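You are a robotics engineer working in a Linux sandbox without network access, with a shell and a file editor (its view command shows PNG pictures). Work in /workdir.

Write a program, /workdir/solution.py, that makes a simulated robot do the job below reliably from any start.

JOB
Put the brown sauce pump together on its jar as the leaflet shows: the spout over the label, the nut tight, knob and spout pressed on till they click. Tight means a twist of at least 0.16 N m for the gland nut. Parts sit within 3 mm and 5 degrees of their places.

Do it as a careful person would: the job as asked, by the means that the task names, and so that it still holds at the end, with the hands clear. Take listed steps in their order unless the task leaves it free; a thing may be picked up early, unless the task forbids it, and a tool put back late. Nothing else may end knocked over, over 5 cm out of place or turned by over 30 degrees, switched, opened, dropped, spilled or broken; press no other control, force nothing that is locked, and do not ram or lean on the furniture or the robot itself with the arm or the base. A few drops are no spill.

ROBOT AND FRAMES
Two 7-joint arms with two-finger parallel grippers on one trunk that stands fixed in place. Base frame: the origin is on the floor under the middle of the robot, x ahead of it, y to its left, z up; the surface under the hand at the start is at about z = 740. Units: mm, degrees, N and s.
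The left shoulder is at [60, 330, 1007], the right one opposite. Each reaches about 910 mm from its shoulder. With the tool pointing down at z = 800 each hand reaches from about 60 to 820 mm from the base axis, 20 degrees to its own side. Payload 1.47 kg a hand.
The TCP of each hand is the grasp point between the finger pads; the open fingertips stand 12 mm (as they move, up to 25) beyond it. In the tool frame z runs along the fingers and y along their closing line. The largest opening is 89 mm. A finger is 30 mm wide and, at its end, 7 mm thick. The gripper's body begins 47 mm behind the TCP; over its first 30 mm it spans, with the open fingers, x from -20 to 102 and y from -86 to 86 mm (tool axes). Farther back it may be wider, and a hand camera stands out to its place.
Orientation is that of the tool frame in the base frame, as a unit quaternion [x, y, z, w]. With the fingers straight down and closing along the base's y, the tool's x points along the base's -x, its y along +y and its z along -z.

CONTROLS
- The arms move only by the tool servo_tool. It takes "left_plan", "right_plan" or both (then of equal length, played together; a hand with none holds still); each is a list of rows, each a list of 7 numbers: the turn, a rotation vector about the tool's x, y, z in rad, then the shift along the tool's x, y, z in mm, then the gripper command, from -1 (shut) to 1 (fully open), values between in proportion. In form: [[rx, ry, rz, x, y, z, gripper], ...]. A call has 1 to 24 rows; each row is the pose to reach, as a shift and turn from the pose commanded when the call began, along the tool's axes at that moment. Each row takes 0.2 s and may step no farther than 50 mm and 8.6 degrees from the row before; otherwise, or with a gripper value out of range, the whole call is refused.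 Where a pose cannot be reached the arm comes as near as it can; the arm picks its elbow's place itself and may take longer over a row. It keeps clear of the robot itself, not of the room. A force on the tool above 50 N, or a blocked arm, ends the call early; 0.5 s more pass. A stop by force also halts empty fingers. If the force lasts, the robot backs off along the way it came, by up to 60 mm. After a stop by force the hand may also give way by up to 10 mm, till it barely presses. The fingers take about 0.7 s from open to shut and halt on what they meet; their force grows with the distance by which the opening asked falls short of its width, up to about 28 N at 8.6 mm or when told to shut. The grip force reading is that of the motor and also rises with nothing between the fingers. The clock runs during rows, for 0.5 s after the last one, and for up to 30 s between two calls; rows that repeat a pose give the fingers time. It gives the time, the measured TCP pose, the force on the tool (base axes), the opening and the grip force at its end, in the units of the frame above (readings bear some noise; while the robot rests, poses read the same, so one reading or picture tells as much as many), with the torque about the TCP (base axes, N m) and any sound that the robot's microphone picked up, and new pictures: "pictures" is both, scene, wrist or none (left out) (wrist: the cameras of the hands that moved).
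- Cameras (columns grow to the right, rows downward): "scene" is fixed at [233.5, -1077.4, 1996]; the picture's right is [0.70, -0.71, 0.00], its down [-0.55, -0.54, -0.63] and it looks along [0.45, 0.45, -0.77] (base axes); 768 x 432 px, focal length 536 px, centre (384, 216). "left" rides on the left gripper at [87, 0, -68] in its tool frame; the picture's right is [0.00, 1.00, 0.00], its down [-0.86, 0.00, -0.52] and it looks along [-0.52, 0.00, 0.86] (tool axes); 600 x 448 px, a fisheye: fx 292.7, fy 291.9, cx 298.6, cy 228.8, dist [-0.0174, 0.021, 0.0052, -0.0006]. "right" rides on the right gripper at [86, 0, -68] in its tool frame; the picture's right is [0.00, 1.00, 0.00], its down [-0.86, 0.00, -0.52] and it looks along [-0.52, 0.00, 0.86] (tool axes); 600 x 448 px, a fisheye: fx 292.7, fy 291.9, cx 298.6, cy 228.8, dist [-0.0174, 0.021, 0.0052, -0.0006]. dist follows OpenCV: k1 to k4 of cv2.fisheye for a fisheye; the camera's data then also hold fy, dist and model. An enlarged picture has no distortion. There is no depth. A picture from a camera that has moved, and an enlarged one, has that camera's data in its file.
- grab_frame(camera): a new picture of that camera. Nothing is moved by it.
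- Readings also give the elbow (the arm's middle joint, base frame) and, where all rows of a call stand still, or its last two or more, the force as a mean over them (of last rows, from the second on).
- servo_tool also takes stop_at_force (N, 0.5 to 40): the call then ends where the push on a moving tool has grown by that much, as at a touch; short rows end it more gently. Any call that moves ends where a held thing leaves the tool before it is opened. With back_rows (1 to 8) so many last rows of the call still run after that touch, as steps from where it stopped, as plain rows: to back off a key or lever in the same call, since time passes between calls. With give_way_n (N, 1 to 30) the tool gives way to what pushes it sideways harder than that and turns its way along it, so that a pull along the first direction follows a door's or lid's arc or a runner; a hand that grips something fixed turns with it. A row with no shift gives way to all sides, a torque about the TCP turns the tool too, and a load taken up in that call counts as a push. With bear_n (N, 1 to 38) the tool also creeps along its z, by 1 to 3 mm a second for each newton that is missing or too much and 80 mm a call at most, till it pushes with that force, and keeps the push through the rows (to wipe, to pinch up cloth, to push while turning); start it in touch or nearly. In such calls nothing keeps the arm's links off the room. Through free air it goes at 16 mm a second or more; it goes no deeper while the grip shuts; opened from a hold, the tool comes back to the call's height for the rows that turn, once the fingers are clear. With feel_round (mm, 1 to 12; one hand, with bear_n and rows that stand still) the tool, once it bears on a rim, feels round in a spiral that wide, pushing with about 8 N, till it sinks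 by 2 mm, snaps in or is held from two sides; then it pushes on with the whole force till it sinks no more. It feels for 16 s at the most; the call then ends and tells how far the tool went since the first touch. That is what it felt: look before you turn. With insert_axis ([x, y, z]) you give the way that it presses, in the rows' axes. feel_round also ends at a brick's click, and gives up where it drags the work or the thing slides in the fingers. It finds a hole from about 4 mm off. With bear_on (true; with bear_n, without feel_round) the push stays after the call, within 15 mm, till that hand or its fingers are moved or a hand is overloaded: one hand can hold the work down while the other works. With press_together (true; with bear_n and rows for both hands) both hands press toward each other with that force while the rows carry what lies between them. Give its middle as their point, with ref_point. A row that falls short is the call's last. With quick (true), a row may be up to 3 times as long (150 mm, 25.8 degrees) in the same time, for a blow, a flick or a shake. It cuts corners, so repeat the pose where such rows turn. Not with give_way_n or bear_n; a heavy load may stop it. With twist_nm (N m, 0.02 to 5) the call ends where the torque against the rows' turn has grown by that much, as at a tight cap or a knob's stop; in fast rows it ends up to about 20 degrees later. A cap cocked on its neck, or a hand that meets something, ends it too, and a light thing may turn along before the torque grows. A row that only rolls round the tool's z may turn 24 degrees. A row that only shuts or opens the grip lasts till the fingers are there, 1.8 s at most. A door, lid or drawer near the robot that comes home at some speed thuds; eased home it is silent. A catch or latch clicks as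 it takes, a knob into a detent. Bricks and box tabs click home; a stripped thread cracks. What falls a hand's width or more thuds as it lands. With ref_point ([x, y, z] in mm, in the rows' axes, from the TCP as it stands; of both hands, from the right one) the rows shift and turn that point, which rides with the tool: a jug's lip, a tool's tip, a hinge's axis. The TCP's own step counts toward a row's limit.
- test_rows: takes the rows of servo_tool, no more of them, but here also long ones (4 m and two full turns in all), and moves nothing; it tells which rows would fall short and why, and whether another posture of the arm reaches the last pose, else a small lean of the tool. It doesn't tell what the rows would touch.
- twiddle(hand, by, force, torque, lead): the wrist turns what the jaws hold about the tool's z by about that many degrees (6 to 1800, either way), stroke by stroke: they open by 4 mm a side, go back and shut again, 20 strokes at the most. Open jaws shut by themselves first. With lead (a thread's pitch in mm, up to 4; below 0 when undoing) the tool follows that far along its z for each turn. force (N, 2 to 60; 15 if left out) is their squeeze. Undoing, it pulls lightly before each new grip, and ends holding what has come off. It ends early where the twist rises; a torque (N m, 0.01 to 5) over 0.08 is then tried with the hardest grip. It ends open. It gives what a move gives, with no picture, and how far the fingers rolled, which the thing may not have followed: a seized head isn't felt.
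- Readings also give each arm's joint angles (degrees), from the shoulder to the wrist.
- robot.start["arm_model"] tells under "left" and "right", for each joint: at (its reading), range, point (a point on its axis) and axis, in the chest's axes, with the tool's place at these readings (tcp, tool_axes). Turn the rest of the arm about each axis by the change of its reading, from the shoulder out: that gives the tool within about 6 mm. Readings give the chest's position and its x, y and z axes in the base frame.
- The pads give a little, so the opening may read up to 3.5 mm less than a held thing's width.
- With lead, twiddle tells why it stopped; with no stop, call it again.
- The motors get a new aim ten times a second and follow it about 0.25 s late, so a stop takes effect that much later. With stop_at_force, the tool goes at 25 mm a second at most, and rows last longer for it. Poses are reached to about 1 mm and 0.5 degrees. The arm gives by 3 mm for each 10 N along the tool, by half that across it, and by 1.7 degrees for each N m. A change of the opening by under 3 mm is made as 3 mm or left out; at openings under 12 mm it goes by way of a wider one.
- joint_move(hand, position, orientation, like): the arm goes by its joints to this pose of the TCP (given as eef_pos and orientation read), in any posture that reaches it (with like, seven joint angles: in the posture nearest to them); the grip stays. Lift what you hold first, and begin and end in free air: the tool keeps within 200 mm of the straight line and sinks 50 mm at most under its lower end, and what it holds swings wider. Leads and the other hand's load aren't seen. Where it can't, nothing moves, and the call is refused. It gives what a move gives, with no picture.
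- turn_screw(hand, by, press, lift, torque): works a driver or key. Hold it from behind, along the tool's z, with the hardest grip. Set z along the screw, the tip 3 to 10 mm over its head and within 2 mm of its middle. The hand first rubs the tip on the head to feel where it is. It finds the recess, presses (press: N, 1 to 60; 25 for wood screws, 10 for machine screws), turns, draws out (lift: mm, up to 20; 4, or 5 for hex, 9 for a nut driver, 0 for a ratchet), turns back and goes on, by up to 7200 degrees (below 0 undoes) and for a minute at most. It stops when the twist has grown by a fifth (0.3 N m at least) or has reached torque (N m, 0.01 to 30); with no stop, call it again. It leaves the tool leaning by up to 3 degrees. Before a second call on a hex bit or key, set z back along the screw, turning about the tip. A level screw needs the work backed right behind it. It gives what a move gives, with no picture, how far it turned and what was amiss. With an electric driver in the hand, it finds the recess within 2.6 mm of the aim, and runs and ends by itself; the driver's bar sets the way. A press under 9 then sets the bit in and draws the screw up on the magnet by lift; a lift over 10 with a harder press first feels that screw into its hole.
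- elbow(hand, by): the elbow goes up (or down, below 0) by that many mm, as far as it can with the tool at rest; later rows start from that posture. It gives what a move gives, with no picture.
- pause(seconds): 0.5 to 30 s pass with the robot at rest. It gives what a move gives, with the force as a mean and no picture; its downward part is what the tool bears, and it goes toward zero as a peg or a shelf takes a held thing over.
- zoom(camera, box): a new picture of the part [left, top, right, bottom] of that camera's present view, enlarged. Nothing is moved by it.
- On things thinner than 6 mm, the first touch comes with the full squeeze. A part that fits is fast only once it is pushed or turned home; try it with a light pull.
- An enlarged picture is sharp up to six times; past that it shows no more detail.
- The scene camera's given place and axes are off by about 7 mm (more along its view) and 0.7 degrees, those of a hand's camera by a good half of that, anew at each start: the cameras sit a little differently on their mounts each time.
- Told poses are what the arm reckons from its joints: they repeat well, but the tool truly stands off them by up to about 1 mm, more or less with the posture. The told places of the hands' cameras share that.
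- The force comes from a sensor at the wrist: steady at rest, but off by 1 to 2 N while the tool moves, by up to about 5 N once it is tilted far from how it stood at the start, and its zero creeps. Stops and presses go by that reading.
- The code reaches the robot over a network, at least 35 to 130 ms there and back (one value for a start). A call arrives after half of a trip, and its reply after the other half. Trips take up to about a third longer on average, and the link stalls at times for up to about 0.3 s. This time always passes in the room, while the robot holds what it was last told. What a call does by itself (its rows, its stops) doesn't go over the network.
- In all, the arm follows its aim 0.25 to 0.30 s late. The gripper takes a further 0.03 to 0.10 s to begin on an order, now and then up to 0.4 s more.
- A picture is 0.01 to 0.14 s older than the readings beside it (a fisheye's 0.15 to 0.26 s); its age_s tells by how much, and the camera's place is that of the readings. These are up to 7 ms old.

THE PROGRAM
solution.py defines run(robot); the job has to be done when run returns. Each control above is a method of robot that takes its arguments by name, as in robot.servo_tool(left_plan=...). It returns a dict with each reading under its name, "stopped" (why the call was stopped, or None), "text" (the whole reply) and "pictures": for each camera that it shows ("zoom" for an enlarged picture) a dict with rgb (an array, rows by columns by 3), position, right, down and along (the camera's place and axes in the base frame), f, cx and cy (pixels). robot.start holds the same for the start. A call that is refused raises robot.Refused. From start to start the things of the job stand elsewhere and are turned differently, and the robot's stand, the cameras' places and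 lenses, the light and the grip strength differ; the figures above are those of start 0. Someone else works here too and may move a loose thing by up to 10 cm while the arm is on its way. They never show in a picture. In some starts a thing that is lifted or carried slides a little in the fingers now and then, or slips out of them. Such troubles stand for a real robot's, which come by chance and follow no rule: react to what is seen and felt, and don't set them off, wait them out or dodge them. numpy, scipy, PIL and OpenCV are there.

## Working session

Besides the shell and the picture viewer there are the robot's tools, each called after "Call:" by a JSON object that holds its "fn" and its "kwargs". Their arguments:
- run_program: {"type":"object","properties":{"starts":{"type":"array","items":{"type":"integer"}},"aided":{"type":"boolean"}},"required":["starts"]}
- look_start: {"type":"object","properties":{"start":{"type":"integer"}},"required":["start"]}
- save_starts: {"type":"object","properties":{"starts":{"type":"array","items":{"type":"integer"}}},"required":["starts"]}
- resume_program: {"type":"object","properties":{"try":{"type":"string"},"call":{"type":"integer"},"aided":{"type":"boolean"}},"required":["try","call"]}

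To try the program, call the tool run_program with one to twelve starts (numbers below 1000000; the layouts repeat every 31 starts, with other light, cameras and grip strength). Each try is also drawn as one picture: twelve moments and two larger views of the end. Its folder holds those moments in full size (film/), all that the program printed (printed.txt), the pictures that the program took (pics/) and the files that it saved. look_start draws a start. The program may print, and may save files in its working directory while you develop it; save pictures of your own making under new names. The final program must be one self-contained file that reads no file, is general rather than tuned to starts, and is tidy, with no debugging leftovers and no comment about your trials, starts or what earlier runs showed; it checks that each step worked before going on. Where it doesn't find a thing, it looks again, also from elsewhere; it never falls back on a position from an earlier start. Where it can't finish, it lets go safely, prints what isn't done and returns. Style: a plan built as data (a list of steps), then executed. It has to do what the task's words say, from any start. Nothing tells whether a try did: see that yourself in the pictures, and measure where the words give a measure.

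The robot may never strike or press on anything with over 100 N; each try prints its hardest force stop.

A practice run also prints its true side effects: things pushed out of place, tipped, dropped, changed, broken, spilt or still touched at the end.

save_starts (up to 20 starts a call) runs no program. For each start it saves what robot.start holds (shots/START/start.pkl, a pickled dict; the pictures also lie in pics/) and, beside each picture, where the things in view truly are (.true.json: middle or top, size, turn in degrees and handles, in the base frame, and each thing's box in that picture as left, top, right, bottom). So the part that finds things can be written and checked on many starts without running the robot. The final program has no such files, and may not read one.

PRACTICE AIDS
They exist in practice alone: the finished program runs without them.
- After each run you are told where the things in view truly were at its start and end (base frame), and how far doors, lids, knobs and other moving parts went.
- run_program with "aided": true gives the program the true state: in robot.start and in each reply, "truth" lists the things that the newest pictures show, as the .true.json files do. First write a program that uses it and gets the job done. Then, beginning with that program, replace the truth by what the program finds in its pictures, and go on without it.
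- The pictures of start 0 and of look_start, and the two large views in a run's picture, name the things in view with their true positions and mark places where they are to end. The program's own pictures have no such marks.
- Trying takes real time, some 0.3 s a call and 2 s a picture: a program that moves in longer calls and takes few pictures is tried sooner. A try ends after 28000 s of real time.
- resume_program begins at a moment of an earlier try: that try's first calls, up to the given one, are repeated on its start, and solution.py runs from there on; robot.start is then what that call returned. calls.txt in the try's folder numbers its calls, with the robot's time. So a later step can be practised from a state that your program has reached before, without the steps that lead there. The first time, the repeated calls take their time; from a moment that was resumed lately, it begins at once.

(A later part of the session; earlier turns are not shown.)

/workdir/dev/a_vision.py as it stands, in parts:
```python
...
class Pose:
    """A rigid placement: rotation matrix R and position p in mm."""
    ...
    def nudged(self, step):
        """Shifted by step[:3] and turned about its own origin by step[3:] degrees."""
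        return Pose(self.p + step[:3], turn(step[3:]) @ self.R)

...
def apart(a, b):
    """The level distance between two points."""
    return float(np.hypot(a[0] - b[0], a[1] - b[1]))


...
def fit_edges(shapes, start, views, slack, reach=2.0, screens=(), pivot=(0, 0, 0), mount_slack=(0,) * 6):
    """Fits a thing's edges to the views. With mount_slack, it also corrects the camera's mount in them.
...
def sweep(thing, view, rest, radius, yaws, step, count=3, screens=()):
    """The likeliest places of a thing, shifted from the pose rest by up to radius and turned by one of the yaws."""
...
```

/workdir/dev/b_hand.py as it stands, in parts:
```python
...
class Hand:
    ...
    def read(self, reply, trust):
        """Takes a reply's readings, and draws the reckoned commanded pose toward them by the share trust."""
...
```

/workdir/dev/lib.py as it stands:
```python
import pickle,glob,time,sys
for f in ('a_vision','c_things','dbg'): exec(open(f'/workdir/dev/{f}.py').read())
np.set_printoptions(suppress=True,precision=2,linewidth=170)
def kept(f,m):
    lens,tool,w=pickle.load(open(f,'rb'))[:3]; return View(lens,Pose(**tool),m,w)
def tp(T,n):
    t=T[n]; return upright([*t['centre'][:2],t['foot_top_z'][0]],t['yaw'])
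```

```bash
cd /workdir; cat > dev/t4.py <<'EOF'
exec(open('/workdir/dev/lib.py').read())
TH=dict(seal=SEAL,guide=GUIDE,nut=NUT,knob=KNOB,spring=SPRING,plunger=PLUNGER,lid=LID,ball=BALL,jar=JAR,barrel=BARREL)
def insp(th,v,g):
    big=th.radius>50
    res=sweep(th,v,g,20,np.arange(-8,9,2) if th.period else [0],1.5 if big else 1.0,2)
    w=th.wobble
    fits=[(fit_edges(th.shapes,p,[v],[2,2,0,w,w,2 if th.period else 0],1.6),sc) for sc,p in res]
    return fits
rng=np.random.default_rng(0)
for n,th in TH.items():
    o=f'{n:8s}'; t=time.time(); fp=[]
    for s in (0,4,5,9,10,14):
        D=f'/workdir/runs/019_start{s}/'; T=pickle.load(open(D+'T.pkl','rb')); ms=dict(zip(('left','right'),[Pose(**m) for m in pickle.load(open(D+'cal.pkl','rb'))]))
        def view(n):
            h='left' if n in('lid','ball','jar','barrel') else 'right'; return kept(D+f"{h}_{'cal0' if n in('guide','barrel') else n}.pkl",ms[h])
        P=tp(T,n); fits=insp(th,view(n),P.nudged(np.r_[rng.uniform(-10,10,2),0,0,0,rng.uniform(-4,4)]))
        f,sc=fits[0]; o+=f' | {sc:.2f} {f.support:.2f} {apart(f.pose.p,P.p):.1f}'+(f' (2nd {fits[1][1]:.2f} {fits[1][0].support:.2f})' if len(fits)>1 else '')
        if s in(0,9) and th.radius<50:
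            for m in TH:
                if m!=n and TH[m].radius<50:
                    Q=tp(T,m); ff=insp(th,view(m),Pose([*Q.p[:2],P.p[2]]))
                    fp+=[(round(float(sc),2),round(float(f.support),2),m) for f,sc in ff if f.support>0.45]
    print(o,'%.1fs'%((time.time()-t)/6)); print('     FP',fp)
EOF
python3 dev/t4.py
```

```text
seal     | 0.44 1.00 0.3 (2nd 0.21 1.00) | 0.35 1.00 0.2 (2nd 0.19 1.00) | 0.54 0.99 0.3 (2nd 0.17 0.99) | 0.48 1.00 0.4 | 0.41 1.00 0.5 (2nd 0.14 1.00) | 0.48 1.00 0.5 (2nd 0.18 1.00) 0.4s
     FP []
guide    | 0.77 1.00 0.1 (2nd 0.35 0.40) | 0.79 0.99 0.4 (2nd 0.36 0.41) | 0.76 0.98 1.1 (2nd 0.37 0.38) | 0.80 0.98 0.4 (2nd 0.33 0.40) | 0.76 0.98 0.6 (2nd 0.32 0.42) | 0.81 0.99 0.3 (2nd 0.34 0.41) 0.4s
     FP [(0.14, 0.6, 'seal'), (0.24, 0.48, 'spring'), (0.19, 0.54, 'spring'), (0.13, 0.58, 'seal'), (0.21, 0.45, 'spring'), (0.18, 0.61, 'spring')]
nut      | 0.59 0.85 0.6 (2nd 0.27 0.87) | 0.55 0.87 0.5 (2nd 0.23 0.87) | 0.53 0.82 0.7 (2nd 0.21 0.70) | 0.58 0.85 0.4 (2nd 0.27 0.85) | 0.56 0.90 1.2 (2nd 0.27 0.89) | 0.58 0.86 0.4 (2nd 0.27 0.65) 0.4s
     FP []
knob     | 0.64 0.97 0.3 (2nd 0.30 0.44) | 0.57 0.96 1.1 (2nd 0.29 0.36) | 0.61 0.96 0.6 (2nd 0.29 0.38) | 0.69 0.96 0.6 (2nd 0.35 0.45) | 0.65 0.98 0.1 (2nd 0.28 0.52) | 0.66 0.97 0.7 (2nd 0.32 0.45) 0.3s
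     FP [(0.09, 0.55, 'seal'), (0.09, 0.57, 'seal')]
spring   | 0.51 0.87 0.7 (2nd 0.45 0.71) | 0.54 0.91 0.7 (2nd 0.43 0.64) | 0.55 0.83 0.6 (2nd 0.40 0.85) | 0.54 0.90 1.0 (2nd 0.43 0.79) | 0.58 0.90 0.8 (2nd 0.44 0.79) | 0.54 0.92 0.6 (2nd 0.41 0.69) 0.4s
     FP []
plunger  | 0.54 0.84 0.6 (2nd 0.45 0.80) | 0.45 0.79 0.6 (2nd 0.41 0.69) | 0.46 0.68 1.6 (2nd 0.39 0.61) | 0.48 0.70 0.8 (2nd 0.42 0.61) | 0.48 0.73 0.6 (2nd 0.38 0.73) | 0.52 0.82 0.6 (2nd 0.43 0.73) 0.5s
     FP []
lid      | 0.44 0.80 0.6 (2nd 0.24 0.33) | 0.47 0.80 0.7 (2nd 0.24 0.37) | 0.43 0.82 0.7 (2nd 0.26 0.35) | 0.43 0.81 0.4 (2nd 0.20 0.19) | 0.44 0.82 0.3 (2nd 0.19 0.25) | 0.44 0.39 1.5 (2nd 0.25 0.27) 0.2s
     FP []
ball     | 0.43 0.94 0.5 (2nd 0.31 0.66) | 0.43 0.78 2.1 (2nd 0.41 0.66) | 0.45 0.88 1.2 (2nd 0.33 0.78) | 0.44 0.94 0.5 (2nd 0.39 0.75) | 0.43 0.81 0.4 (2nd 0.35 0.56) | 0.44 0.72 2.5 (2nd 0.41 0.66) 0.3s
     FP [(0.31, 0.47, 'seal'), (0.63, 0.69, 'nut'), (0.37, 0.5, 'spring'), (0.35, 0.66, 'spring'), (0.35, 0.53, 'plunger'), (0.69, 0.62, 'nut'), (0.39, 0.56, 'spring'), (0.34, 0.47, 'spring'), (0.4, 0.53, 'plunger'), (0.32, 0.5, 'plunger')]
jar      | 0.61 0.73 0.6 (2nd 0.38 0.54) | 0.44 0.82 0.8 (2nd 0.27 0.69) | 0.53 0.56 0.8 (2nd 0.30 0.39) | 0.45 0.57 1.2 (2nd 0.32 0.50) | 0.57 0.48 0.6 (2nd 0.33 0.28) | 0.40 0.54 2.7 (2nd 0.38 0.52) 0.2s
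     FP []
barrel   | 0.51 0.87 0.9 (2nd 0.23 0.32) | 0.46 0.90 0.1 (2nd 0.21 0.39) | 0.47 0.84 1.1 (2nd 0.20 0.40) | 0.48 0.89 0.3 (2nd 0.19 0.36) | 0.40 0.83 0.4 (2nd 0.16 0.36) | 0.29 0.82 0.3 (2nd 0.14 0.26) 0.4s
     FP []
```

```bash
cd /workdir; ls -la . dev; cat dev/a_vision.py
```

```text
.:
total 68
drwxr-xr-x  8 agent agent  4096 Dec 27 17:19 .
drwxr-xr-x 22 root  root   4096 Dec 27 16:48 ..
drwxr-xr-x  2 agent agent  4096 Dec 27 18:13 __pycache__
drwxr-xr-x  2 agent agent  4096 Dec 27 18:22 dev
drwxr-xr-x  2 agent agent  4096 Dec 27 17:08 pics
drwxr-xr-x 25 agent agent  4096 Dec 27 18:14 runs
drwxr-xr-x 22 agent agent  4096 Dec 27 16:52 shots
-rw-r--r--  1 agent agent 30962 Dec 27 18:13 solution.py
drwxr-xr-x  3 agent agent  4096 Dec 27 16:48 start0
-rw-r--r--  1 agent agent  1191 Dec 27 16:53 survey.py

dev:
total 232
drwxr-xr-x 2 agent agent  4096 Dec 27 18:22 .
drwxr-xr-x 8 agent agent  4096 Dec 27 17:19 ..
-rw-r--r-- 1 agent agent 17679 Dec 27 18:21 a_vision.py
-rw-r--r-- 1 agent agent 17998 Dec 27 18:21 a_vision_old.py
-rw-r--r-- 1 agent agent  5394 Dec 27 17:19 b_hand.py
-rw-r--r-- 1 agent agent  1435 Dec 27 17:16 c1.py
-rw-r--r-- 1 agent agent  2586 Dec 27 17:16 c2.py
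-rw-r--r-- 1 agent agent  1486 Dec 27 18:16 c3.py
-rw-r--r-- 1 agent agent  4137 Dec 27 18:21 c_things.py
-rw-r--r-- 1 agent agent  1398 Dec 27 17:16 dbg.py
-rw-r--r-- 1 agent agent   912 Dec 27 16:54 e1.py
-rw-r--r-- 1 agent agent   703 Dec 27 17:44 e10.py
-rw-r--r-- 1 agent agent   924 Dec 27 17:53 e11.py
-rw-r--r-- 1 agent agent   794 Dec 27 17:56 e12.py
-rw-r--r-- 1 agent agent   873 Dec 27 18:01 e13.py
-rw-r--r-- 1 agent agent  1201 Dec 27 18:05 e14.py
-rw-r--r-- 1 agent agent  1531 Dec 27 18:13 e15.py
-rw-r--r-- 1 agent agent  1587 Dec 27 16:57 e2.py
-rw-r--r-- 1 agent agent  2976 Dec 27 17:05 e3.py
-rw-r--r-- 1 agent agent  1671 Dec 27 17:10 e4.py
-rw-r--r-- 1 agent agent  1385 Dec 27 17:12 e5.py
-rw-r--r-- 1 agent agent  2068 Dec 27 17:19 e6.py
-rw-r--r-- 1 agent agent  2637 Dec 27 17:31 e7.py
-rw-r--r-- 1 agent agent  4174 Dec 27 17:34 e8.py
-rw-r--r-- 1 agent agent  1485 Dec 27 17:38 e9.py
-rw-r--r-- 1 agent agent   356 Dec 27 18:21 lib.py
-rw-r--r-- 1 agent agent  3707 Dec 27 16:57 lib0.py
-rw-r--r-- 1 agent agent  1425 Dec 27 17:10 lib1.py
-rw-r--r-- 1 agent agent   312 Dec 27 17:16 mL.pkl
-rw-r--r-- 1 agent agent   312 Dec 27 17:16 mR.pkl
-rwxr-xr-x 1 agent agent   132 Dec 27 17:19 mk.sh
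-rw-r--r-- 1 agent agent   538 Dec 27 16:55 mont.py
-rw-r--r-- 1 agent agent  1655 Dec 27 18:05 p2.py
-rw-r--r-- 1 agent agent   889 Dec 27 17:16 parts0.py
-rw-r--r-- 1 agent agent  2986 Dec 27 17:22 parts1.py
-rw-r--r-- 1 agent agent   839 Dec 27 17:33 r1.py
-rw-r--r-- 1 agent agent   631 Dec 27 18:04 r2.py
-rw-r--r-- 1 agent agent  1708 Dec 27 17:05 rect.py
-rw-r--r-- 1 agent agent  1105 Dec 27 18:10 s1.py
-rw-r--r-- 1 agent agent  2527 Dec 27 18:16 s2.py
-rw-r--r-- 1 agent agent  2209 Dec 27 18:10 shapefit.py
-rw-r--r-- 1 agent agent  1408 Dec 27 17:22 t1.py
-rw-r--r-- 1 agent agent  1947 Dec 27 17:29 t2.py
-rw-r--r-- 1 agent agent  1118 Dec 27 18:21 t3.py
-rw-r--r-- 1 agent agent  1487 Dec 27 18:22 t4.py
-rw-r--r-- 1 agent agent   892 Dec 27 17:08 v1.py
-rw-r--r-- 1 agent agent   475 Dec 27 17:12 v2.py
from collections import namedtuple
from dataclasses import dataclass

import cv2
import numpy as np
from scipy.optimize import least_squares
from scipy.spatial.transform import Rotation

UP = np.array([0.0, 0.0, 1.0])


# ---------------------------------------------------------------- geometry

class Pose:
    """A rigid placement: rotation matrix R and position p in mm."""

    def __init__(self, p=(0, 0, 0), R=None):
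        self.p = np.array(p, float)
        self.R = np.eye(3) if R is None else np.array(R, float)

    def __mul__(self, other):
        return Pose(self(other.p), self.R @ other.R)

    def __call__(self, points):
        return np.asarray(points, float) @ self.R.T + self.p

    def inverse(self):
        return Pose(-self.R.T @ self.p, self.R.T)

    def shifted(self, by):
        return Pose(self.p + by, self.R)

    def nudged(self, step):
        """Shifted by step[:3] and turned about its own origin by step[3:] degrees."""
        return Pose(self.p + step[:3], turn(step[3:]) @ self.R)

    @property
    def yaw(self):
        return np.degrees(np.arctan2(-self.R[0, 1], self.R[1, 1]))

    @property
    def tilt(self):
        return np.degrees(np.arccos(min(1.0, abs(self.R[2, 2]))))


def turn(degrees):
    return Rotation.from_rotvec(np.asarray(degrees, float), degrees=True).as_matrix()


def upright(p, yaw=0.0):
    return Pose(p, turn([0, 0, yaw]))


def pointing_down(p, yaw=0.0):
    return Pose(p, turn([0, 0, yaw]) @ np.diag([-1.0, 1.0, -1.0]))


def wrap(angle, period=360.0):
    return (angle + period / 2) % period - period / 2


def unit(v):
    return v / (np.linalg.norm(v, axis=-1, keepdims=True) + 1e-12)


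def apart(a, b):
    """The level distance between two points."""
    return float(np.hypot(a[0] - b[0], a[1] - b[1]))


def fingertip(width):
    """How far the fingertips stand beyond the TCP: they swing on 55 mm links."""
    return np.sqrt(55.0 ** 2 - (width / 2 - 9.0) ** 2) - 29.5


# ---------------------------------------------------------------- shapes
# A shape gives the points and directions of the edges that it shows to an eye.

class Turned:
    """A solid of revolution. Its (radius, height) profile runs from the foot up and over the top."""

    def __init__(self, *profile, at=(0, 0, 0), plain=()):
        self.profile = np.array(profile, float)
        self.at = np.array(at, float)
        self.plain = plain
        self.section = np.zeros((4 * int(self.profile[:, 1].max()) + 9, 4 * int(self.profile[:, 0].max()) + 9), np.uint8)
        cv2.fillPoly(self.section, [np.round(self.profile * 4 + [0, 2]).astype(np.int32)], 1)
        self.section = cv2.erode(self.section, np.ones((3, 3), np.uint8))

    def edges(self, eye, spacing):
        eye = eye - self.at
        sides = np.roll(self.profile, -1, 0) - self.profile
        normals = unit(sides[:, ::-1] * [1, -1])
        points, directions = [], []
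        for i, (r, z) in enumerate(self.profile):
            if r > 0 and i not in self.plain:
                a = np.linspace(0, 2 * np.pi, max(12, int(2 * np.pi * r / spacing)), endpoint=False)
                radial = np.stack([np.cos(a), np.sin(a), 0 * a], 1)
                ring = r * radial + z * UP
                below, above = (((n[0] * radial + n[1] * UP) * (eye - ring)).sum(1) > 0 for n in normals[[i - 1, i]])
                shown = (below != above) | (below & above & (normals[i - 1] @ normals[i] < 0.5))
                points.append(ring[shown])
                directions.append(np.cross(UP, radial[shown]))
            if abs(sides[i, 0]) < 0.01 and sides[i, 1] > 4 and np.hypot(*eye[:2]) > 2 * r > 0:
                heights = np.arange(z + 1, z + sides[i, 1] - 0.9, spacing)[:, None]
                for sign in (1, -1):
                    a = np.arctan2(eye[1], eye[0]) + sign * np.arccos(r / np.hypot(*eye[:2]))
                    points.append([r * np.cos(a), r * np.sin(a), 0] + heights * UP)
                    directions.append(0 * heights + UP)
        return np.vstack(points) + self.at, np.vstack(directions)

    def contains(self, points):
        q = points - self.at
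        rows = np.clip(np.round(q[..., 2] * 4 + 2), 0, self.section.shape[0] - 1).astype(int)
        columns = np.clip(np.round(np.hypot(q[..., 0], q[..., 1]) * 4), 0, self.section.shape[1] - 1).astype(int)
        return self.section[rows, columns] > 0


class Block:
    """An upright box with round corners; with a wall's thickness, an open one."""

    def __init__(self, half_x, half_y, corner, foot, top, wall=0.0):
        self.core = np.array([half_x - corner, half_y - corner, 0.0])
        self.corner, self.foot, self.top, self.wall = corner, foot, top, wall

    def edges(self, eye, spacing):
        bases, outward = [], []
        for along, across in (np.eye(3)[[0, 1]], np.eye(3)[[1, 0]]):
            steps = np.linspace(-1, 1, int(self.core @ along / spacing) + 2)[:, None] * self.core * along
            for sign in (1, -1):
                bases.append(steps + sign * self.core * across)
                outward.append(0 * steps + sign * across)
        a = np.radians([30, 60, 120, 150, 210, 240, 300, 330])
        outward.append(np.stack([np.cos(a), np.sin(a), 0 * a], 1))
        bases.append(np.sign(outward[-1]) * self.core)
        bases, outward = np.vstack(bases), np.vstack(outward)
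        rim, directions = bases + self.corner * outward, np.cross(UP, outward)
        facing = (unit(eye - rim) * outward).sum(1) > 0.15
        points = [rim + self.top * UP, rim[facing] + self.foot * UP]
        if self.wall:
            points.append(rim - self.wall * outward + self.top * UP)
        return np.vstack(points), np.vstack([directions, directions[facing], directions][:len(points)])

    def outside(self, points):
        """How far points lie outside the box, seen from above."""
        return np.linalg.norm(np.maximum(np.abs(points[..., :2]) - self.core[:2], 0), axis=-1) - self.corner

    def contains(self, points):
        return (self.outside(points) < -0.4) & (points[..., 2] > self.foot) & (points[..., 2] < self.top - 0.4)


class Pipe:
    """A round tube along a chain of points."""

    def __init__(self, radius, *path):
        self.radius, self.path = radius, np.array(path, float)

    def edges(self, eye, spacing):
        points, directions = [], []
        for a, b in zip(self.path, self.path[1:]):
            count = max(1, int(np.linalg.norm(b - a) / spacing))
            middles = a + (np.arange(count)[:, None] + 0.5) / count * (b - a)
            sideways = np.cross(unit(b - a), unit(eye - middles))
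            clear = np.linalg.norm(sideways, axis=1) > 0.3
            for sign in (1, -1):
                points.append((middles + sign * self.radius * unit(sideways))[clear])
                directions.append((0 * middles + unit(b - a))[clear])
        return np.vstack(points), np.vstack(directions)

    def contains(self, points):
        inside = np.zeros(points.shape[:-1], bool)
        for a, b in zip(self.path, self.path[1:]):
            t = np.clip((points - a) @ (b - a) / ((b - a) @ (b - a)), 0, 1)
            inside |= np.linalg.norm(points - a - t[..., None] * (b - a), axis=-1) < self.radius - 0.4
        return inside


class Sphere:
    def __init__(self, radius):
        self.radius = radius

    def edges(self, eye, spacing):
        centre = self.radius * UP
        sight = unit(eye - centre)
        u = unit(np.cross(sight, [0.0, 1.0, 0.2]))
        a = np.linspace(0, 2 * np.pi, 32, endpoint=False)[:, None]
        radial = np.cos(a) * u + np.sin(a) * np.cross(sight, u)
        return centre + self.radius * radial, np.cross(sight, radial)

    def contains(self, points):
        return np.zeros(points.shape[:-1], bool)


def hidden(shapes, points, eye):
    """Which of the points the shapes hide from the eye."""
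    steps = np.cumsum(np.linspace(0.6, 4.0, 60))[:, None, None]
    sight = points + steps * unit(eye - points)
    return np.any([shape.contains(sight).any(0) for shape in shapes], 0)


# ---------------------------------------------------------------- pictures

class View:
    """A hand camera's picture, with the pose of the tool and of the camera on it."""

    def __init__(self, picture, tool, mount, width):
        self.lens, self.tool, self.mount, self.width = picture, tool, mount, width
        self.rgb = picture["rgb"]
        smooth = cv2.GaussianBlur(np.sqrt(self.rgb.astype(np.float32) + 6), (0, 0), 1.1)
        self.slopes = [cv2.Sobel(smooth, cv2.CV_32F, dx, 1 - dx, scale=1 / 8) for dx in (1, 0)]
        self.grain = max(0.02, float(np.percentile(np.sqrt(sum(s ** 2 for s in self.slopes).sum(2)), 35)))

    @property
    def eye(self):
        return self.tool(self.mount.p)

    def pixels(self, points, mount=None):
        return project(self.lens, (self.tool * (mount or self.mount)).inverse()(points))

    def sample(self, image, pixels):
        flat = pixels.reshape(-1, 2).astype(np.float32)
        padded = np.resize(flat, (-(-len(flat) // 1000), 1000, 2))
        values = cv2.remap(image, padded, None, cv2.INTER_LINEAR)
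        return values.reshape(padded.shape[0] * 1000, -1)[:len(flat)].reshape(*pixels.shape[:-1], -1)

    def contrast(self, pixels, normals):
        """The change of colour across and along edges, in units of the picture's grain."""
        du, dv = (self.sample(s, pixels) for s in self.slopes)
        nu, nv = normals[..., :1], normals[..., 1:]
        return (np.linalg.norm(du * nu + dv * nv, axis=-1) / self.grain,
                np.linalg.norm(dv * nu - du * nv, axis=-1) / self.grain)

    def edge_field(self, blur):
        """The directions of the picture's edges as double angles, scaled from 0 to 1 by how plain they are."""
        smooth = cv2.GaussianBlur(np.sqrt(self.rgb.astype(np.float32) + 6), (0, 0), blur)
        du, dv = (cv2.Sobel(smooth, cv2.CV_32F, dx, 1 - dx, scale=2.5 * blur / 8) for dx in (1, 0))
        return np.dstack([(du * du - dv * dv).sum(2), 2 * (du * dv).sum(2)]) / ((du * du + dv * dv).sum(2)[..., None] + 1)

    def likeness(self, colour):
        """How like a colour each pixel is, from 0 to 1. Hue counts for much and brightness for little."""
        mix = np.array([[1 / 3, 1 / 3, 1 / 3], [1, -1, 0], [0, -1, 1]]) / [[0.55], [0.15], [0.17]]
        gap = np.log((cv2.blur(self.rgb, (3, 3)) + 10.0) / (np.array(colour) + 10.0)) @ mix.T
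        return np.exp(-(gap ** 2).sum(2) / 2).astype(np.float32)

    def normals(self, points, directions):
        """The pixels of edge points, the edges' normals there, and the pixels per mm."""
        pixels = self.pixels(points)
        along = unit(self.pixels(points + 0.1 * directions) - pixels)
        across = unit(np.cross(directions, points - self.eye))
        normals = along[..., ::-1] * [1, -1]
        return pixels, normals, np.abs(((self.pixels(points + across) - pixels) * normals).sum(-1)) + 1e-6

    def sees(self, points):
        """Which points lie in the picture, and not behind the gripper."""
        pixels = self.pixels(points)
        size = np.array(self.rgb.shape[1::-1])
        clear = ((pixels > 4) & (pixels < size - 5)).all(-1)
        eye, ray = self.mount.p, self.tool.inverse()(points) - self.mount.p
        clear &= unit(ray) @ self.mount.R[:, 2] > 0.48
        tip = fingertip(self.width)
        for x in (15.5, 8.0, 0.0, -8.0, -15.5):
            t = (x - eye[0]) / np.minimum(ray[..., 0], -1e-6)
            y, z = np.abs(eye[1] + t * ray[..., 1]) - self.width / 2, eye[2] + t * ray[..., 2]
            finger = (y > -0.6) & (((y < 8) & (z < tip + 0.8)) | ((y < 15) & (z < tip - 7)))
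            clear &= ~((t < 1) & (finger | ((y > -3) & (z < tip - 36)) | (z < -38)))
        return clear


def project(lens, points):
    """The pixels of points that are given in the camera's frame."""
    if lens.get("model") == "fisheye":
        radius = np.hypot(points[..., 0], points[..., 1]) + 1e-9
        angle = np.arctan2(radius, points[..., 2])
        scale = angle * np.polyval([*lens["dist"][::-1], 1.0], angle ** 2) / radius
    else:
        scale = 1 / np.maximum(points[..., 2], 1e-3)
    focal = [lens["f"], lens.get("fy", lens["f"])]
    return points[..., :2] * scale[..., None] * focal + [lens["cx"] - 0.5, lens["cy"] - 0.5]


def shown_edges(shapes, pose, view, spacing, screens=()):
    """The edges of a thing that a view shows, in the thing's frame. Screens are (shapes, pose) in the way."""
    eye = pose.inverse()(view.eye)
    points, directions = (np.vstack(v) for v in zip(*(shape.edges(eye, spacing) for shape in shapes)))
    keep = view.sees(pose(points)) & ~hidden(shapes, points, eye)
    for screen, place in screens:
        keep &= ~hidden(screen, (place.inverse() * pose)(points), place.inverse()(view.eye))
    return points[keep], directions[keep]


def match_edges(shapes, pose, view, reach, screens=()):
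    """Pairs each edge point of a thing with the best edge of the picture within reach (mm)."""
    points, directions = shown_edges(shapes, pose, view, 1.5, screens)
    if not len(points):
        return points, np.zeros((0, 2)), np.zeros((0, 2)), np.zeros(0), np.zeros(0)
    pixels, normals, scale = view.normals(pose(points), directions @ pose.R.T)
    span = np.maximum(reach * scale, 1.8)[:, None]
    steps = np.linspace(-1, 1, 2 * int(span.max() * 1.5) + 3)
    across, along = view.contrast(pixels[:, None] + (span * steps)[..., None] * normals[:, None], normals[:, None])
    peak = np.zeros(across.shape, bool)
    peak[:, 1:-1] = (across[:, 1:-1] >= across[:, :-2]) & (across[:, 1:-1] > across[:, 2:])
    merit = np.where(peak & (across > 2.5) & (across > 1.8 * along), np.sqrt(across) * np.exp(-steps ** 2), 0)
    best, rows = np.clip(merit.argmax(1), 1, len(steps) - 2), np.arange(len(points))
    a, b, c = (across[rows, best + k] for k in (-1, 0, 1))
    offset = steps[best] + np.clip((a - c) / np.minimum(2 * (a - 2 * b + c), -1e-6), -1, 1) * (steps[1] - steps[0])
    weight = np.where(merit[rows, best] > 0, np.minimum(b / 8, 1.0), 0.0)
    return points, pixels + span * offset[:, None] * normals, normals, scale, weight


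Fit = namedtuple("Fit", "pose support count")


def fit_edges(shapes, start, views, slack, reach=2.0, screens=(), pivot=(0, 0, 0), mount_slack=(0,) * 6):
    """Fits a thing's edges to the views. With mount_slack, it also corrects the camera's mount in them.

    A slack is the expected error of the six values of a pose, which turns about the pivot; zero holds a value fixed.
    The support is the share of the edges that were found.
    """
    slack = np.array([slack, mount_slack], float)
    free, pivot, mount = slack > 0, Pose(pivot), views[0].mount

    def placed(x):
        steps = np.zeros(slack.shape)
        steps[free] = x * slack[free]
        return (start * pivot).nudged(steps[0]) * pivot.inverse(), mount.nudged(steps[1])

    def misses(pose, camera, view, points, targets, normals, scale):
        return ((view.pixels(pose(points), camera) - targets) * normals).sum(1) / scale

    def residuals(x, matches, tolerance):
        poses, terms = placed(x), [x]
        for *match, weight in matches:
            miss = misses(*poses, *match) / tolerance
            terms.append(np.sqrt(weight) * miss / np.sqrt(1 + miss ** 2 / 2))
        return np.concatenate(terms)

    x = np.zeros(free.sum())
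    while True:
        pose, camera = placed(x)
        for view in views:
            view.mount = camera
        matches = [(view, *match_edges(shapes, pose, view, max(reach, 0.7), screens)) for view in views]
        if reach < 0.5:
            break
        x = least_squares(residuals, x, args=(matches, max(reach / 3, 0.2)), xtol=1e-4, ftol=1e-4, max_nfev=12).x
        reach *= 0.65
    found = np.concatenate([(np.abs(misses(pose, camera, *m[:-1])) < np.maximum(0.4, 0.7 / m[4])) & (m[5] > 0)
                            for m in matches])
    return Fit(pose, found.sum() / max(len(found), 15), len(found))


def sweep(thing, view, rest, radius, yaws, step, count=3, screens=()):
    """The likeliest places of a thing, shifted from the pose rest by up to radius and turned by one of the yaws."""
    blur = max(0.55 * step * view.lens["f"] / np.linalg.norm(rest.p - view.eye), 1.0)
    field = view.edge_field(blur)
    likeness = view.likeness(thing.colour) if thing.colour else None
    tiles = int(radius / 40) + 1
    middles = (np.arange(tiles) + 0.5) / tiles * 2 * radius - radius
    span = np.arange(-round(radius / tiles / step), round(radius / tiles / step) + 1) * step
    offsets = np.array([[x, y, 0] for x in span for y in span])
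    results = []
    for middle in ([x, y, 0] for x in middles for y in middles):
        for yaw in yaws:
            pose = rest.nudged(np.r_[middle, 0, 0, yaw])
            points, directions = shown_edges(thing.shapes, pose, view, max(thing.radius / 6, 2.0), screens)
            if len(points) < 10:
                continue
            u, v = view.normals(pose(points), directions @ pose.R.T)[1].T
            along = view.sample(field, view.pixels(pose(points) + offsets[:, None]))
            scores = (along * np.stack([u * u - v * v, 2 * u * v], 1)).sum((1, 2)) / (len(points) + 10)
            if thing.colour:
                scores *= 0.25 + 0.75 * view.sample(likeness, view.pixels(pose(thing.patch) + offsets[:, None])).mean((1, 2))
            results += [(scores[k], pose.shifted(offsets[k])) for k in np.argsort(-scores)[:25]]
    best = []
    for score, pose in sorted(results, key=lambda result: -result[0]):
        if score > 0.08 and len(best) < count and all(apart(pose.p, other.p) > 3 * step for _, other in best):
            best.append((score, pose))
    return best
```

```bash
cd /workdir; cat dev/b_hand.py dev/c_things.py dev/dbg.py dev/c3.py dev/p2.py
```

```text
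# ---------------------------------------------------------------- hands

class Hand:
    """One arm with its gripper and camera."""

    FULL_OPENING = 89.0
    GIVE = np.array([0.15, 0.15, 0.3])  # mm for each N, along the tool's axes

    def __init__(self, robot, name):
        self.robot, self.name = robot, name
        self.side = 1 if name == "left" else -1
        self.shoulder = np.array([60.0, 330.0 * self.side, 1007.0])
        self.easy_yaw = 30.0 * self.side
        self.lens = robot.start["pictures"][name]
        self.read(robot.start, 1.0)
        self.opening = self.FULL_OPENING if self.width > 85 else 0.0 if self.squeeze > 10 else self.width
        axes = np.stack([self.lens[k] for k in ("right", "down", "along")], 1)
        self.mount = self.pose.inverse() * Pose(self.lens["position"], Rotation.from_matrix(axes).as_matrix())

    def read(self, reply, trust):
        """Takes a reply's readings, and draws the reckoned commanded pose toward them by the share trust."""
        self.reply = reply
        self.pose = Pose(reply[self.name + "_eef_pos"], Rotation.from_quat(reply[self.name + "_orientation"]).as_matrix())
        self.force = np.array(reply[self.name + "_force"], float)
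        self.torque = np.array(reply[self.name + "_wrist_torque"], float)
        self.width, self.squeeze = reply[self.name + "_grip_width"], reply[self.name + "_grip_force"]
        unloaded = self.pose.p - self.pose.R @ (self.GIVE * (self.force @ self.pose.R))
        aim = getattr(self, "aim", self.pose)
        gap = np.r_[unloaded - aim.p, Rotation.from_matrix(self.pose.R @ aim.R.T).as_rotvec(degrees=True)]
        self.aim = aim.nudged(gap * (trust if np.abs(gap).max() < 2.5 else 1.0))
        return reply

    def yaw_of(self, pose):
        """A pose's yaw, counted through the range that this wrist turns in."""
        middle = 140.0 * self.side
        return middle + wrap(pose.yaw - middle)

    def reach_left(self, p):
        """How much farther out than p the hand could stand with its fingers down."""
        return 76.0 + np.sqrt(max(645.0 ** 2 - (p[2] + 247.0 - self.shoulder[2]) ** 2, 0.0)) - apart(p, self.shoulder)

    def play(self, poses, **options):
        """Sends poses as rows, with the present opening."""
        grip = float(np.clip(2 * self.opening / self.FULL_OPENING - 1, -1, 1))
        for first in range(0, len(poses), 24):
            steps = [self.aim.inverse() * pose for pose in poses[first:first + 24]]
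            rows = [[*Rotation.from_matrix(s.R).as_rotvec().tolist(), *s.p.tolist(), grip] for s in steps]
            reply = self.robot.servo_tool(**{self.name + "_plan": rows}, **options)
            self.aim = poses[first + len(rows) - 1]
            self.read(reply, 1.0 if reply["stopped"] or "bear_n" in options or "give_way_n" in options else 0.35)
            if reply["stopped"]:
                break
        return reply

    def line(self, start, end, step, swing=8.0):
        """The poses along a straight line, turning the way that the wrist's range allows."""
        spin = self.yaw_of(end) - self.yaw_of(start)
        lean = Rotation.from_matrix((turn([0, 0, spin]) @ start.R).T @ end.R).as_rotvec(degrees=True)
        count = int(max(np.linalg.norm(end.p - start.p) / step, (abs(spin) + np.linalg.norm(lean)) / swing)) + 1
        return [Pose(start.p + (end.p - start.p) * t, turn([0, 0, spin * t]) @ start.R @ turn(lean * t))
                for t in np.arange(1, count + 1) / count]

    def move(self, *targets, step=40.0, swing=8.0, **options):
        poses = [pose for a, b in zip((self.aim, *targets), targets) for pose in self.line(a, b, step, swing)]
        return self.play(poses, **options)

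    def shift(self, by, **options):
        return self.move(self.aim.shifted(by), **options)

    def travel(self, target, height, step=40.0):
        """Goes up to at least this height, across, and down to the target."""
        height = max(height, min(self.aim.p[2], target.p[2]))
        return self.move(*(pose.shifted(UP * max(height - pose.p[2], 0)) for pose in (self.aim, target)), target, step=step)

    def settle(self, target, tolerance=0.35):
        """Goes to a pose and corrects till the readings agree with it."""
        self.move(target, step=10)
        for _ in range(6):
            if apart(self.pose.p, target.p) < tolerance:
                break
            self.move(target)

    def open_to(self, opening):
        self.opening = opening
        return self.play([self.aim])

    def rest(self, seconds=0.5):
        return self.read(self.robot.pause(seconds=seconds), 0.0)

    def look(self, point=None, radius=None):
        """A picture at rest: the whole view, or enlarged to show a ball of this radius round the point."""
        self.rest()
        if point is None:
            picture = self.robot.grab_frame(camera=self.name)["pictures"][self.name]
        else:
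            seen = (self.pose * self.mount).inverse()(point)
            half = int(np.clip(radius * self.lens["f"] / np.linalg.norm(seen), 50, 150))
            size = np.array(self.lens["rgb"].shape[1::-1])
            u, v = np.clip(project(self.lens, seen), half, size - half).astype(int).tolist()
            picture = self.robot.zoom(camera=self.name, box=[u - half, v - half, u + half, v + half])["pictures"]["zoom"]
        return View(picture, self.pose, self.mount, self.width)


# ---------------------------------------------------------------- the things of the job

TABLE, BOARD_TOP = 740.0, 760.0


def ring(radius, height):
    a = np.radians(np.arange(0, 360, 45))
    return np.stack([radius * np.cos(a), radius * np.sin(a), height + 0 * a], 1)


@dataclass(frozen=True, eq=False)
class Thing:
    """A thing in its own frame: the origin is under its middle, and z is up as the leaflet shows it."""

    name: str
    shapes: tuple
    radius: float
    height: float
    colour: tuple = None        # its colour ...
    patch: np.ndarray = None    # ... at these points
    period: float = 0.0         # the turn after which it looks the same; 0 if it is round
    wobble: float = 0.0         # how far it may lean where it is kept, in degrees
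    support: float = 0.6        # the share of its edges that a true sighting shows
    width: float = 0.0          # the opening at which it is held
    tips: tuple = (0, 0, 0)     # where the fingertips come to
    soft: bool = False


SPOUT_PATH = ([(0, 0, 27.6)] + [(0, 13.6 * (np.cos(a) - 1), 57.4 + 13.6 * np.sin(a)) for a in np.radians([0, 22, 45, 68, 90])]
              + [(0, -49.9 - 14.2 * np.sin(a), 56.8 + 14.2 * np.cos(a)) for a in np.radians([0, 23, 47, 70])] + [(0, -68, 48.5)])

PEG_BOARD, DRYING_BOARD = (Thing(name, (Block(110, 140, 9, 0, 20),), 178, 20, (87, 111, 127), ring(95, 20), 180, support=0.4)
                           for name in ("peg board", "drying board"))
JAR = Thing("jar", (Block(52.3, 67.3, 9, 1, 94, 4.6),), 86, 95, (184, 167, 129), ring(35, 94), 180, support=0.45, width=5)
LID = Thing("lid", (Block(54, 69, 9, 8.4, 11.2), Turned((16, 11.2), (19.7, 11.2), (18.8, 28), (16, 28), at=(0, 22, 0)),
                    Turned((6, 11.2), (10.3, 11.2), (10.3, 23.8), (6, 23.8), at=(0, -40, 0))),
            88, 28, (152, 144, 125), ring(48, 11.2), 360, support=0.45, width=40, tips=(0, 22, 14))
SEAL = Thing("seal", (Turned((13.4, 0), (15.5, 0), (15.5, 8.4), (18.6, 8.4), (18.6, 10.5), (13.4, 10.5)),),
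             18.6, 10.5, (181, 82, 70), ring(16, 10.5), width=16.5, tips=(0, 0, 6.5), soft=True)
BARREL = Thing("barrel", (Turned((4, 0), (11.2, 0), (12.7, 2), (12.7, 100.3), (18.1, 100.3), (18.1, 103.1), (12.7, 103.1),
                                 (12.7, 115), (9.6, 115), (9.6, 4)),),
               18.1, 115, (16, 15, 12), ring(4, 115), support=0.5, width=25, tips=(0, 0, 104.8))
BALL = Thing("ball", (Sphere(7),), 7, 14, width=14, tips=(0, 0, 3.5))
SPRING = Thing("spring", (Turned((7.6, 0), (9, 0), (9, 60), (7.6, 60)),), 9, 60, wobble=1.5, width=18, tips=(0, 0, 41))
PLUNGER = Thing("plunger", (Turned((0, 0), (9.05, 0), (9.05, 13.2), (5, 13.2), (5, 98.7), (0, 98.7)),),
                9, 98.7, wobble=2.0, width=10, tips=(0, 0, 78))
GUIDE = Thing("rod guide", (Turned((5.55, 0), (9.1, 0), (9.1, 7.2), (12.85, 7.2), (12.85, 15.55), (5.55, 15.55)),),
              12.85, 15.55, (238, 235, 208), ring(9, 15.55), width=25.6, tips=(0, 0, 8))
NUT = Thing("gland nut", (Turned((20, 0), (24.8, 0), (24.8, 37), (24.2, 37), (24.2, 40), (6, 40), (6, 36), (20, 36), plain=(3,)),),
            25, 40, (54, 52, 46), ring(16, 40), width=49.4, tips=(0, 0, 24))
KNOB = Thing("knob", (Turned((5, 0), (11, 0), (11, 12), (18.95, 14.5), (18.95, 22.8), (17, 26), (10, 27.5), (0, 28), (0, 15)),),
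             19, 28, (112, 67, 43), ring(10, 27), width=37.8, tips=(0, 0, 13))
SPOUT = Thing("spout", (Turned((0, 0), (5.6, 0), (5.6, 10.4), (9.5, 10.4), (9.5, 26.6), (5, 27.6), (0, 27.6), plain=(5,)),
                        Pipe(5, *SPOUT_PATH)),
              45, 76, period=360, wobble=2.0, width=10, tips=(0, -3, 54))

# Where the boards' pegs and holes hold the parts, in the boards' frames.
HOMES = {
    LID: (DRYING_BOARD, Pose([20, 45, 20])),
    BALL: (DRYING_BOARD, Pose([50, -90, 27])),
    SEAL: (PEG_BOARD, Pose([-70, -100, 20])),
    GUIDE: (PEG_BOARD, Pose([0, -100, 20])),
    KNOB: (PEG_BOARD, Pose([68, -95, 20])),
    NUT: (PEG_BOARD, Pose([-50, -25, 20])),
    SPRING: (PEG_BOARD, Pose([55, 0, 20])),
    PLUNGER: (PEG_BOARD, Pose([55, 90, 6])),
    SPOUT: (PEG_BOARD, Pose([-55, 101, 11.5], turn([9, 0, 0]))),
}
import pickle, glob, os
def load_view(f,mount):
    r=pickle.load(open(f,'rb')); pic=list(r['pictures'].values())[0]
    p,R=pic['tool']; return View(pic,Pose(p,R),mount,pic['width'])
def overlay(view,items,size=400,screens=(),crop=False):
    im=view.rgb.copy(); k=size/im.shape[1]; im=(255*(im/255.)**0.75).astype(np.uint8); o=np.zeros(2)
    if crop:
        sh,pose=items[0]; pts,_=shown_edges(sh,pose,view,1.5)
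        if len(pts):
            u=view.pixels(pose(pts)); c=(u.min(0)+u.max(0))/2; h=(u.max(0)-u.min(0)).max()*0.6+6
            o=c-h; k=size/(2*h)
    im=cv2.warpAffine(im,np.array([[k,0,(0.5-o[0])*k-0.5],[0,k,(0.5-o[1])*k-0.5]]),(size,size if crop else int(im.shape[0]*k)),flags=cv2.INTER_CUBIC)
    for sh,pose in items:
        pts,t,n,s,w=match_edges(sh,pose,view,0.7,screens)
        if not len(pts): continue
        u=view.pixels(pose(pts)); ok=(np.abs(((u-t)*n).sum(1)/s)<np.maximum(0.4,0.7/s))&(w>0)
        for q,g in zip((u+0.5-o)*k-0.5,ok):
            cv2.circle(im,(int(q[0]*16),int(q[1]*16)),14,(0,255,0) if g else (255,0,255),-1,cv2.LINE_AA,4)
    return im
def tile(name,ims,cols=4):
    h=max(i.shape[0] for i in ims); w=max(i.shape[1] for i in ims); rows=(len(ims)+cols-1)//cols
    M=np.zeros((rows*h,cols*w,3),np.uint8)
    for k,i in enumerate(ims): M[(k//cols)*h:(k//cols)*h+i.shape[0],(k%cols)*w:(k%cols)*w+i.shape[1]]=i
    cv2.imwrite(name,M[:,:,::-1])
exec(open('/workdir/dev/shapefit.py').read())
import sys,time
def desc(m): return np.r_[m.p,Rotation.from_matrix(m.R@M0.T).as_rotvec(degrees=True)]
for s in (0,4,5,9,10,14):
    D=f'/workdir/runs/019_start{s}/'; T=pickle.load(open(D+'T.pkl','rb')); ms=[Pose(**m) for m in pickle.load(open(D+'mounts.pkl','rb'))]; out=[]
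    for name,n,m in (('left','barrel',ms[0]),('right','guide',ms[1])):
        vs=[kept(D+f'{name}_cal{k}.pkl',m) for k in range(5)]; P=tp(T,n); lv=115 if n=='barrel' else 15.6
        # coarse: per-view spot, then solve
        spots=[spot_outline(SH[n],lv,v,P.p[2],P.p,14,count=1)[0].p+UP*lv for v in vs]; px=[v.pixels(q) for v,q in zip(vs,spots)]
        def res(x): return np.r_[np.concatenate([(v.pixels(P.p+[x[6],x[7],lv],m.nudged(x[:6]))-u)/v.lens['f']*np.linalg.norm(v.eye-q)/0.4 for v,u,q in zip(vs,px,spots)]),x[:3]/3,x[3:6]/0.5]
        x=least_squares(res,np.zeros(8)).x
        for v in vs: v.mount=m.nudged(x[:6])
        (f,),m2=fit_things([(SH[n],P.shifted([x[6],x[7],0]),[2,2,0,0,0,0])],vs,1.2,[3,3,3,.5,.5,.5])
        ds=[fit_things([(SH[n],f.pose,[2,2,0,0,0,0])],[v],1.2)[0][0].pose.p-f.pose.p for v in vs]
        dz=[fit_things([(SH[n],f.pose,[2,2,2,0,0,0])],[v],1.2)[0][0].pose.p[2]-f.pose.p[2] for v in vs]
        print(s,name,'coarse',x[:6],'->',desc(m2),'sup %.2f'%f.support,'off',(f.pose.p-P.p)[:2],'res',np.array([np.hypot(*d[:2]) for d in ds]),'dz',np.array(dz))
        out.append(vars(m2))
    pickle.dump(out,open(D+'cal.pkl','wb'))
def extra(r): return [l[:230] for l in r['text'].split('\n') if not l.startswith(('left_','right_','time','chest','stopped in row')) and 'joints allow' not in l and not l.startswith('picture')]
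def show(h,tag): print(f"[{h.reply['time']:.0f}] {tag}: p",np.round(h.pose.p,1),'F',h.force,'T',h.torque,'w',h.width,h.squeeze,'|',(h.reply['stopped'] or '')[:90],extra(h.reply))
def tr(robot,*names):
    T=truth(robot.grab_frame(camera='scene'))
    for n in names:
        t=T.get(n); print('   TRUE',n,[v for k,v in t.items() if k not in('name','box','handles','size')] if t else None)
    return T
def over(h,n,hold,lid,at,yaw,zfoot,look=True):
    """goal for the tool such that the part's foot is at lid(at)+zfoot"""
    part=pointing_down([0,0,0],yaw)*hold
    return upright(lid(at)+UP*zfoot,part.yaw)*hold.inverse()
def lidlook(h,lid,yaw,height,shapes,side=35):
    neck=lid([0,22,28])
    h.travel(pointing_down(neck+UP*height,yaw)*Pose([-side,0,0]),max(960,neck[2]+height))
    return fit1(h,h.look(neck,60),'lid',lid,[2,2,0,0,0,1],2.2,tag=h.name,shapes=shapes)
def moved(shapes,by): 
    out=[]
    for s in shapes: out.append(Turned(*s.profile,at=s.at+by))
    return out
LID2=SH['lid']+moved(SH['seal'],[0,22,20])
LID3=LID2+moved(SH['barrel'],[0,22,30.5-101])
_hands=hands
def hands(robot):
    st=robot.start
    if 'left' not in st.get('pictures',{}) or 'right' not in st.get('pictures',{}):
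        st['pictures']={k:robot.grab_frame(camera=k)['pictures'][k] for k in('left','right')}
    return _hands(robot)
ROD=[Turned((0,0),(5,0),(5,50),(0,50))]
def keep(v,name): pickle.dump((v.lens,vars(v.tool),v.width),open(name+'.pkl','wb')); return v
```

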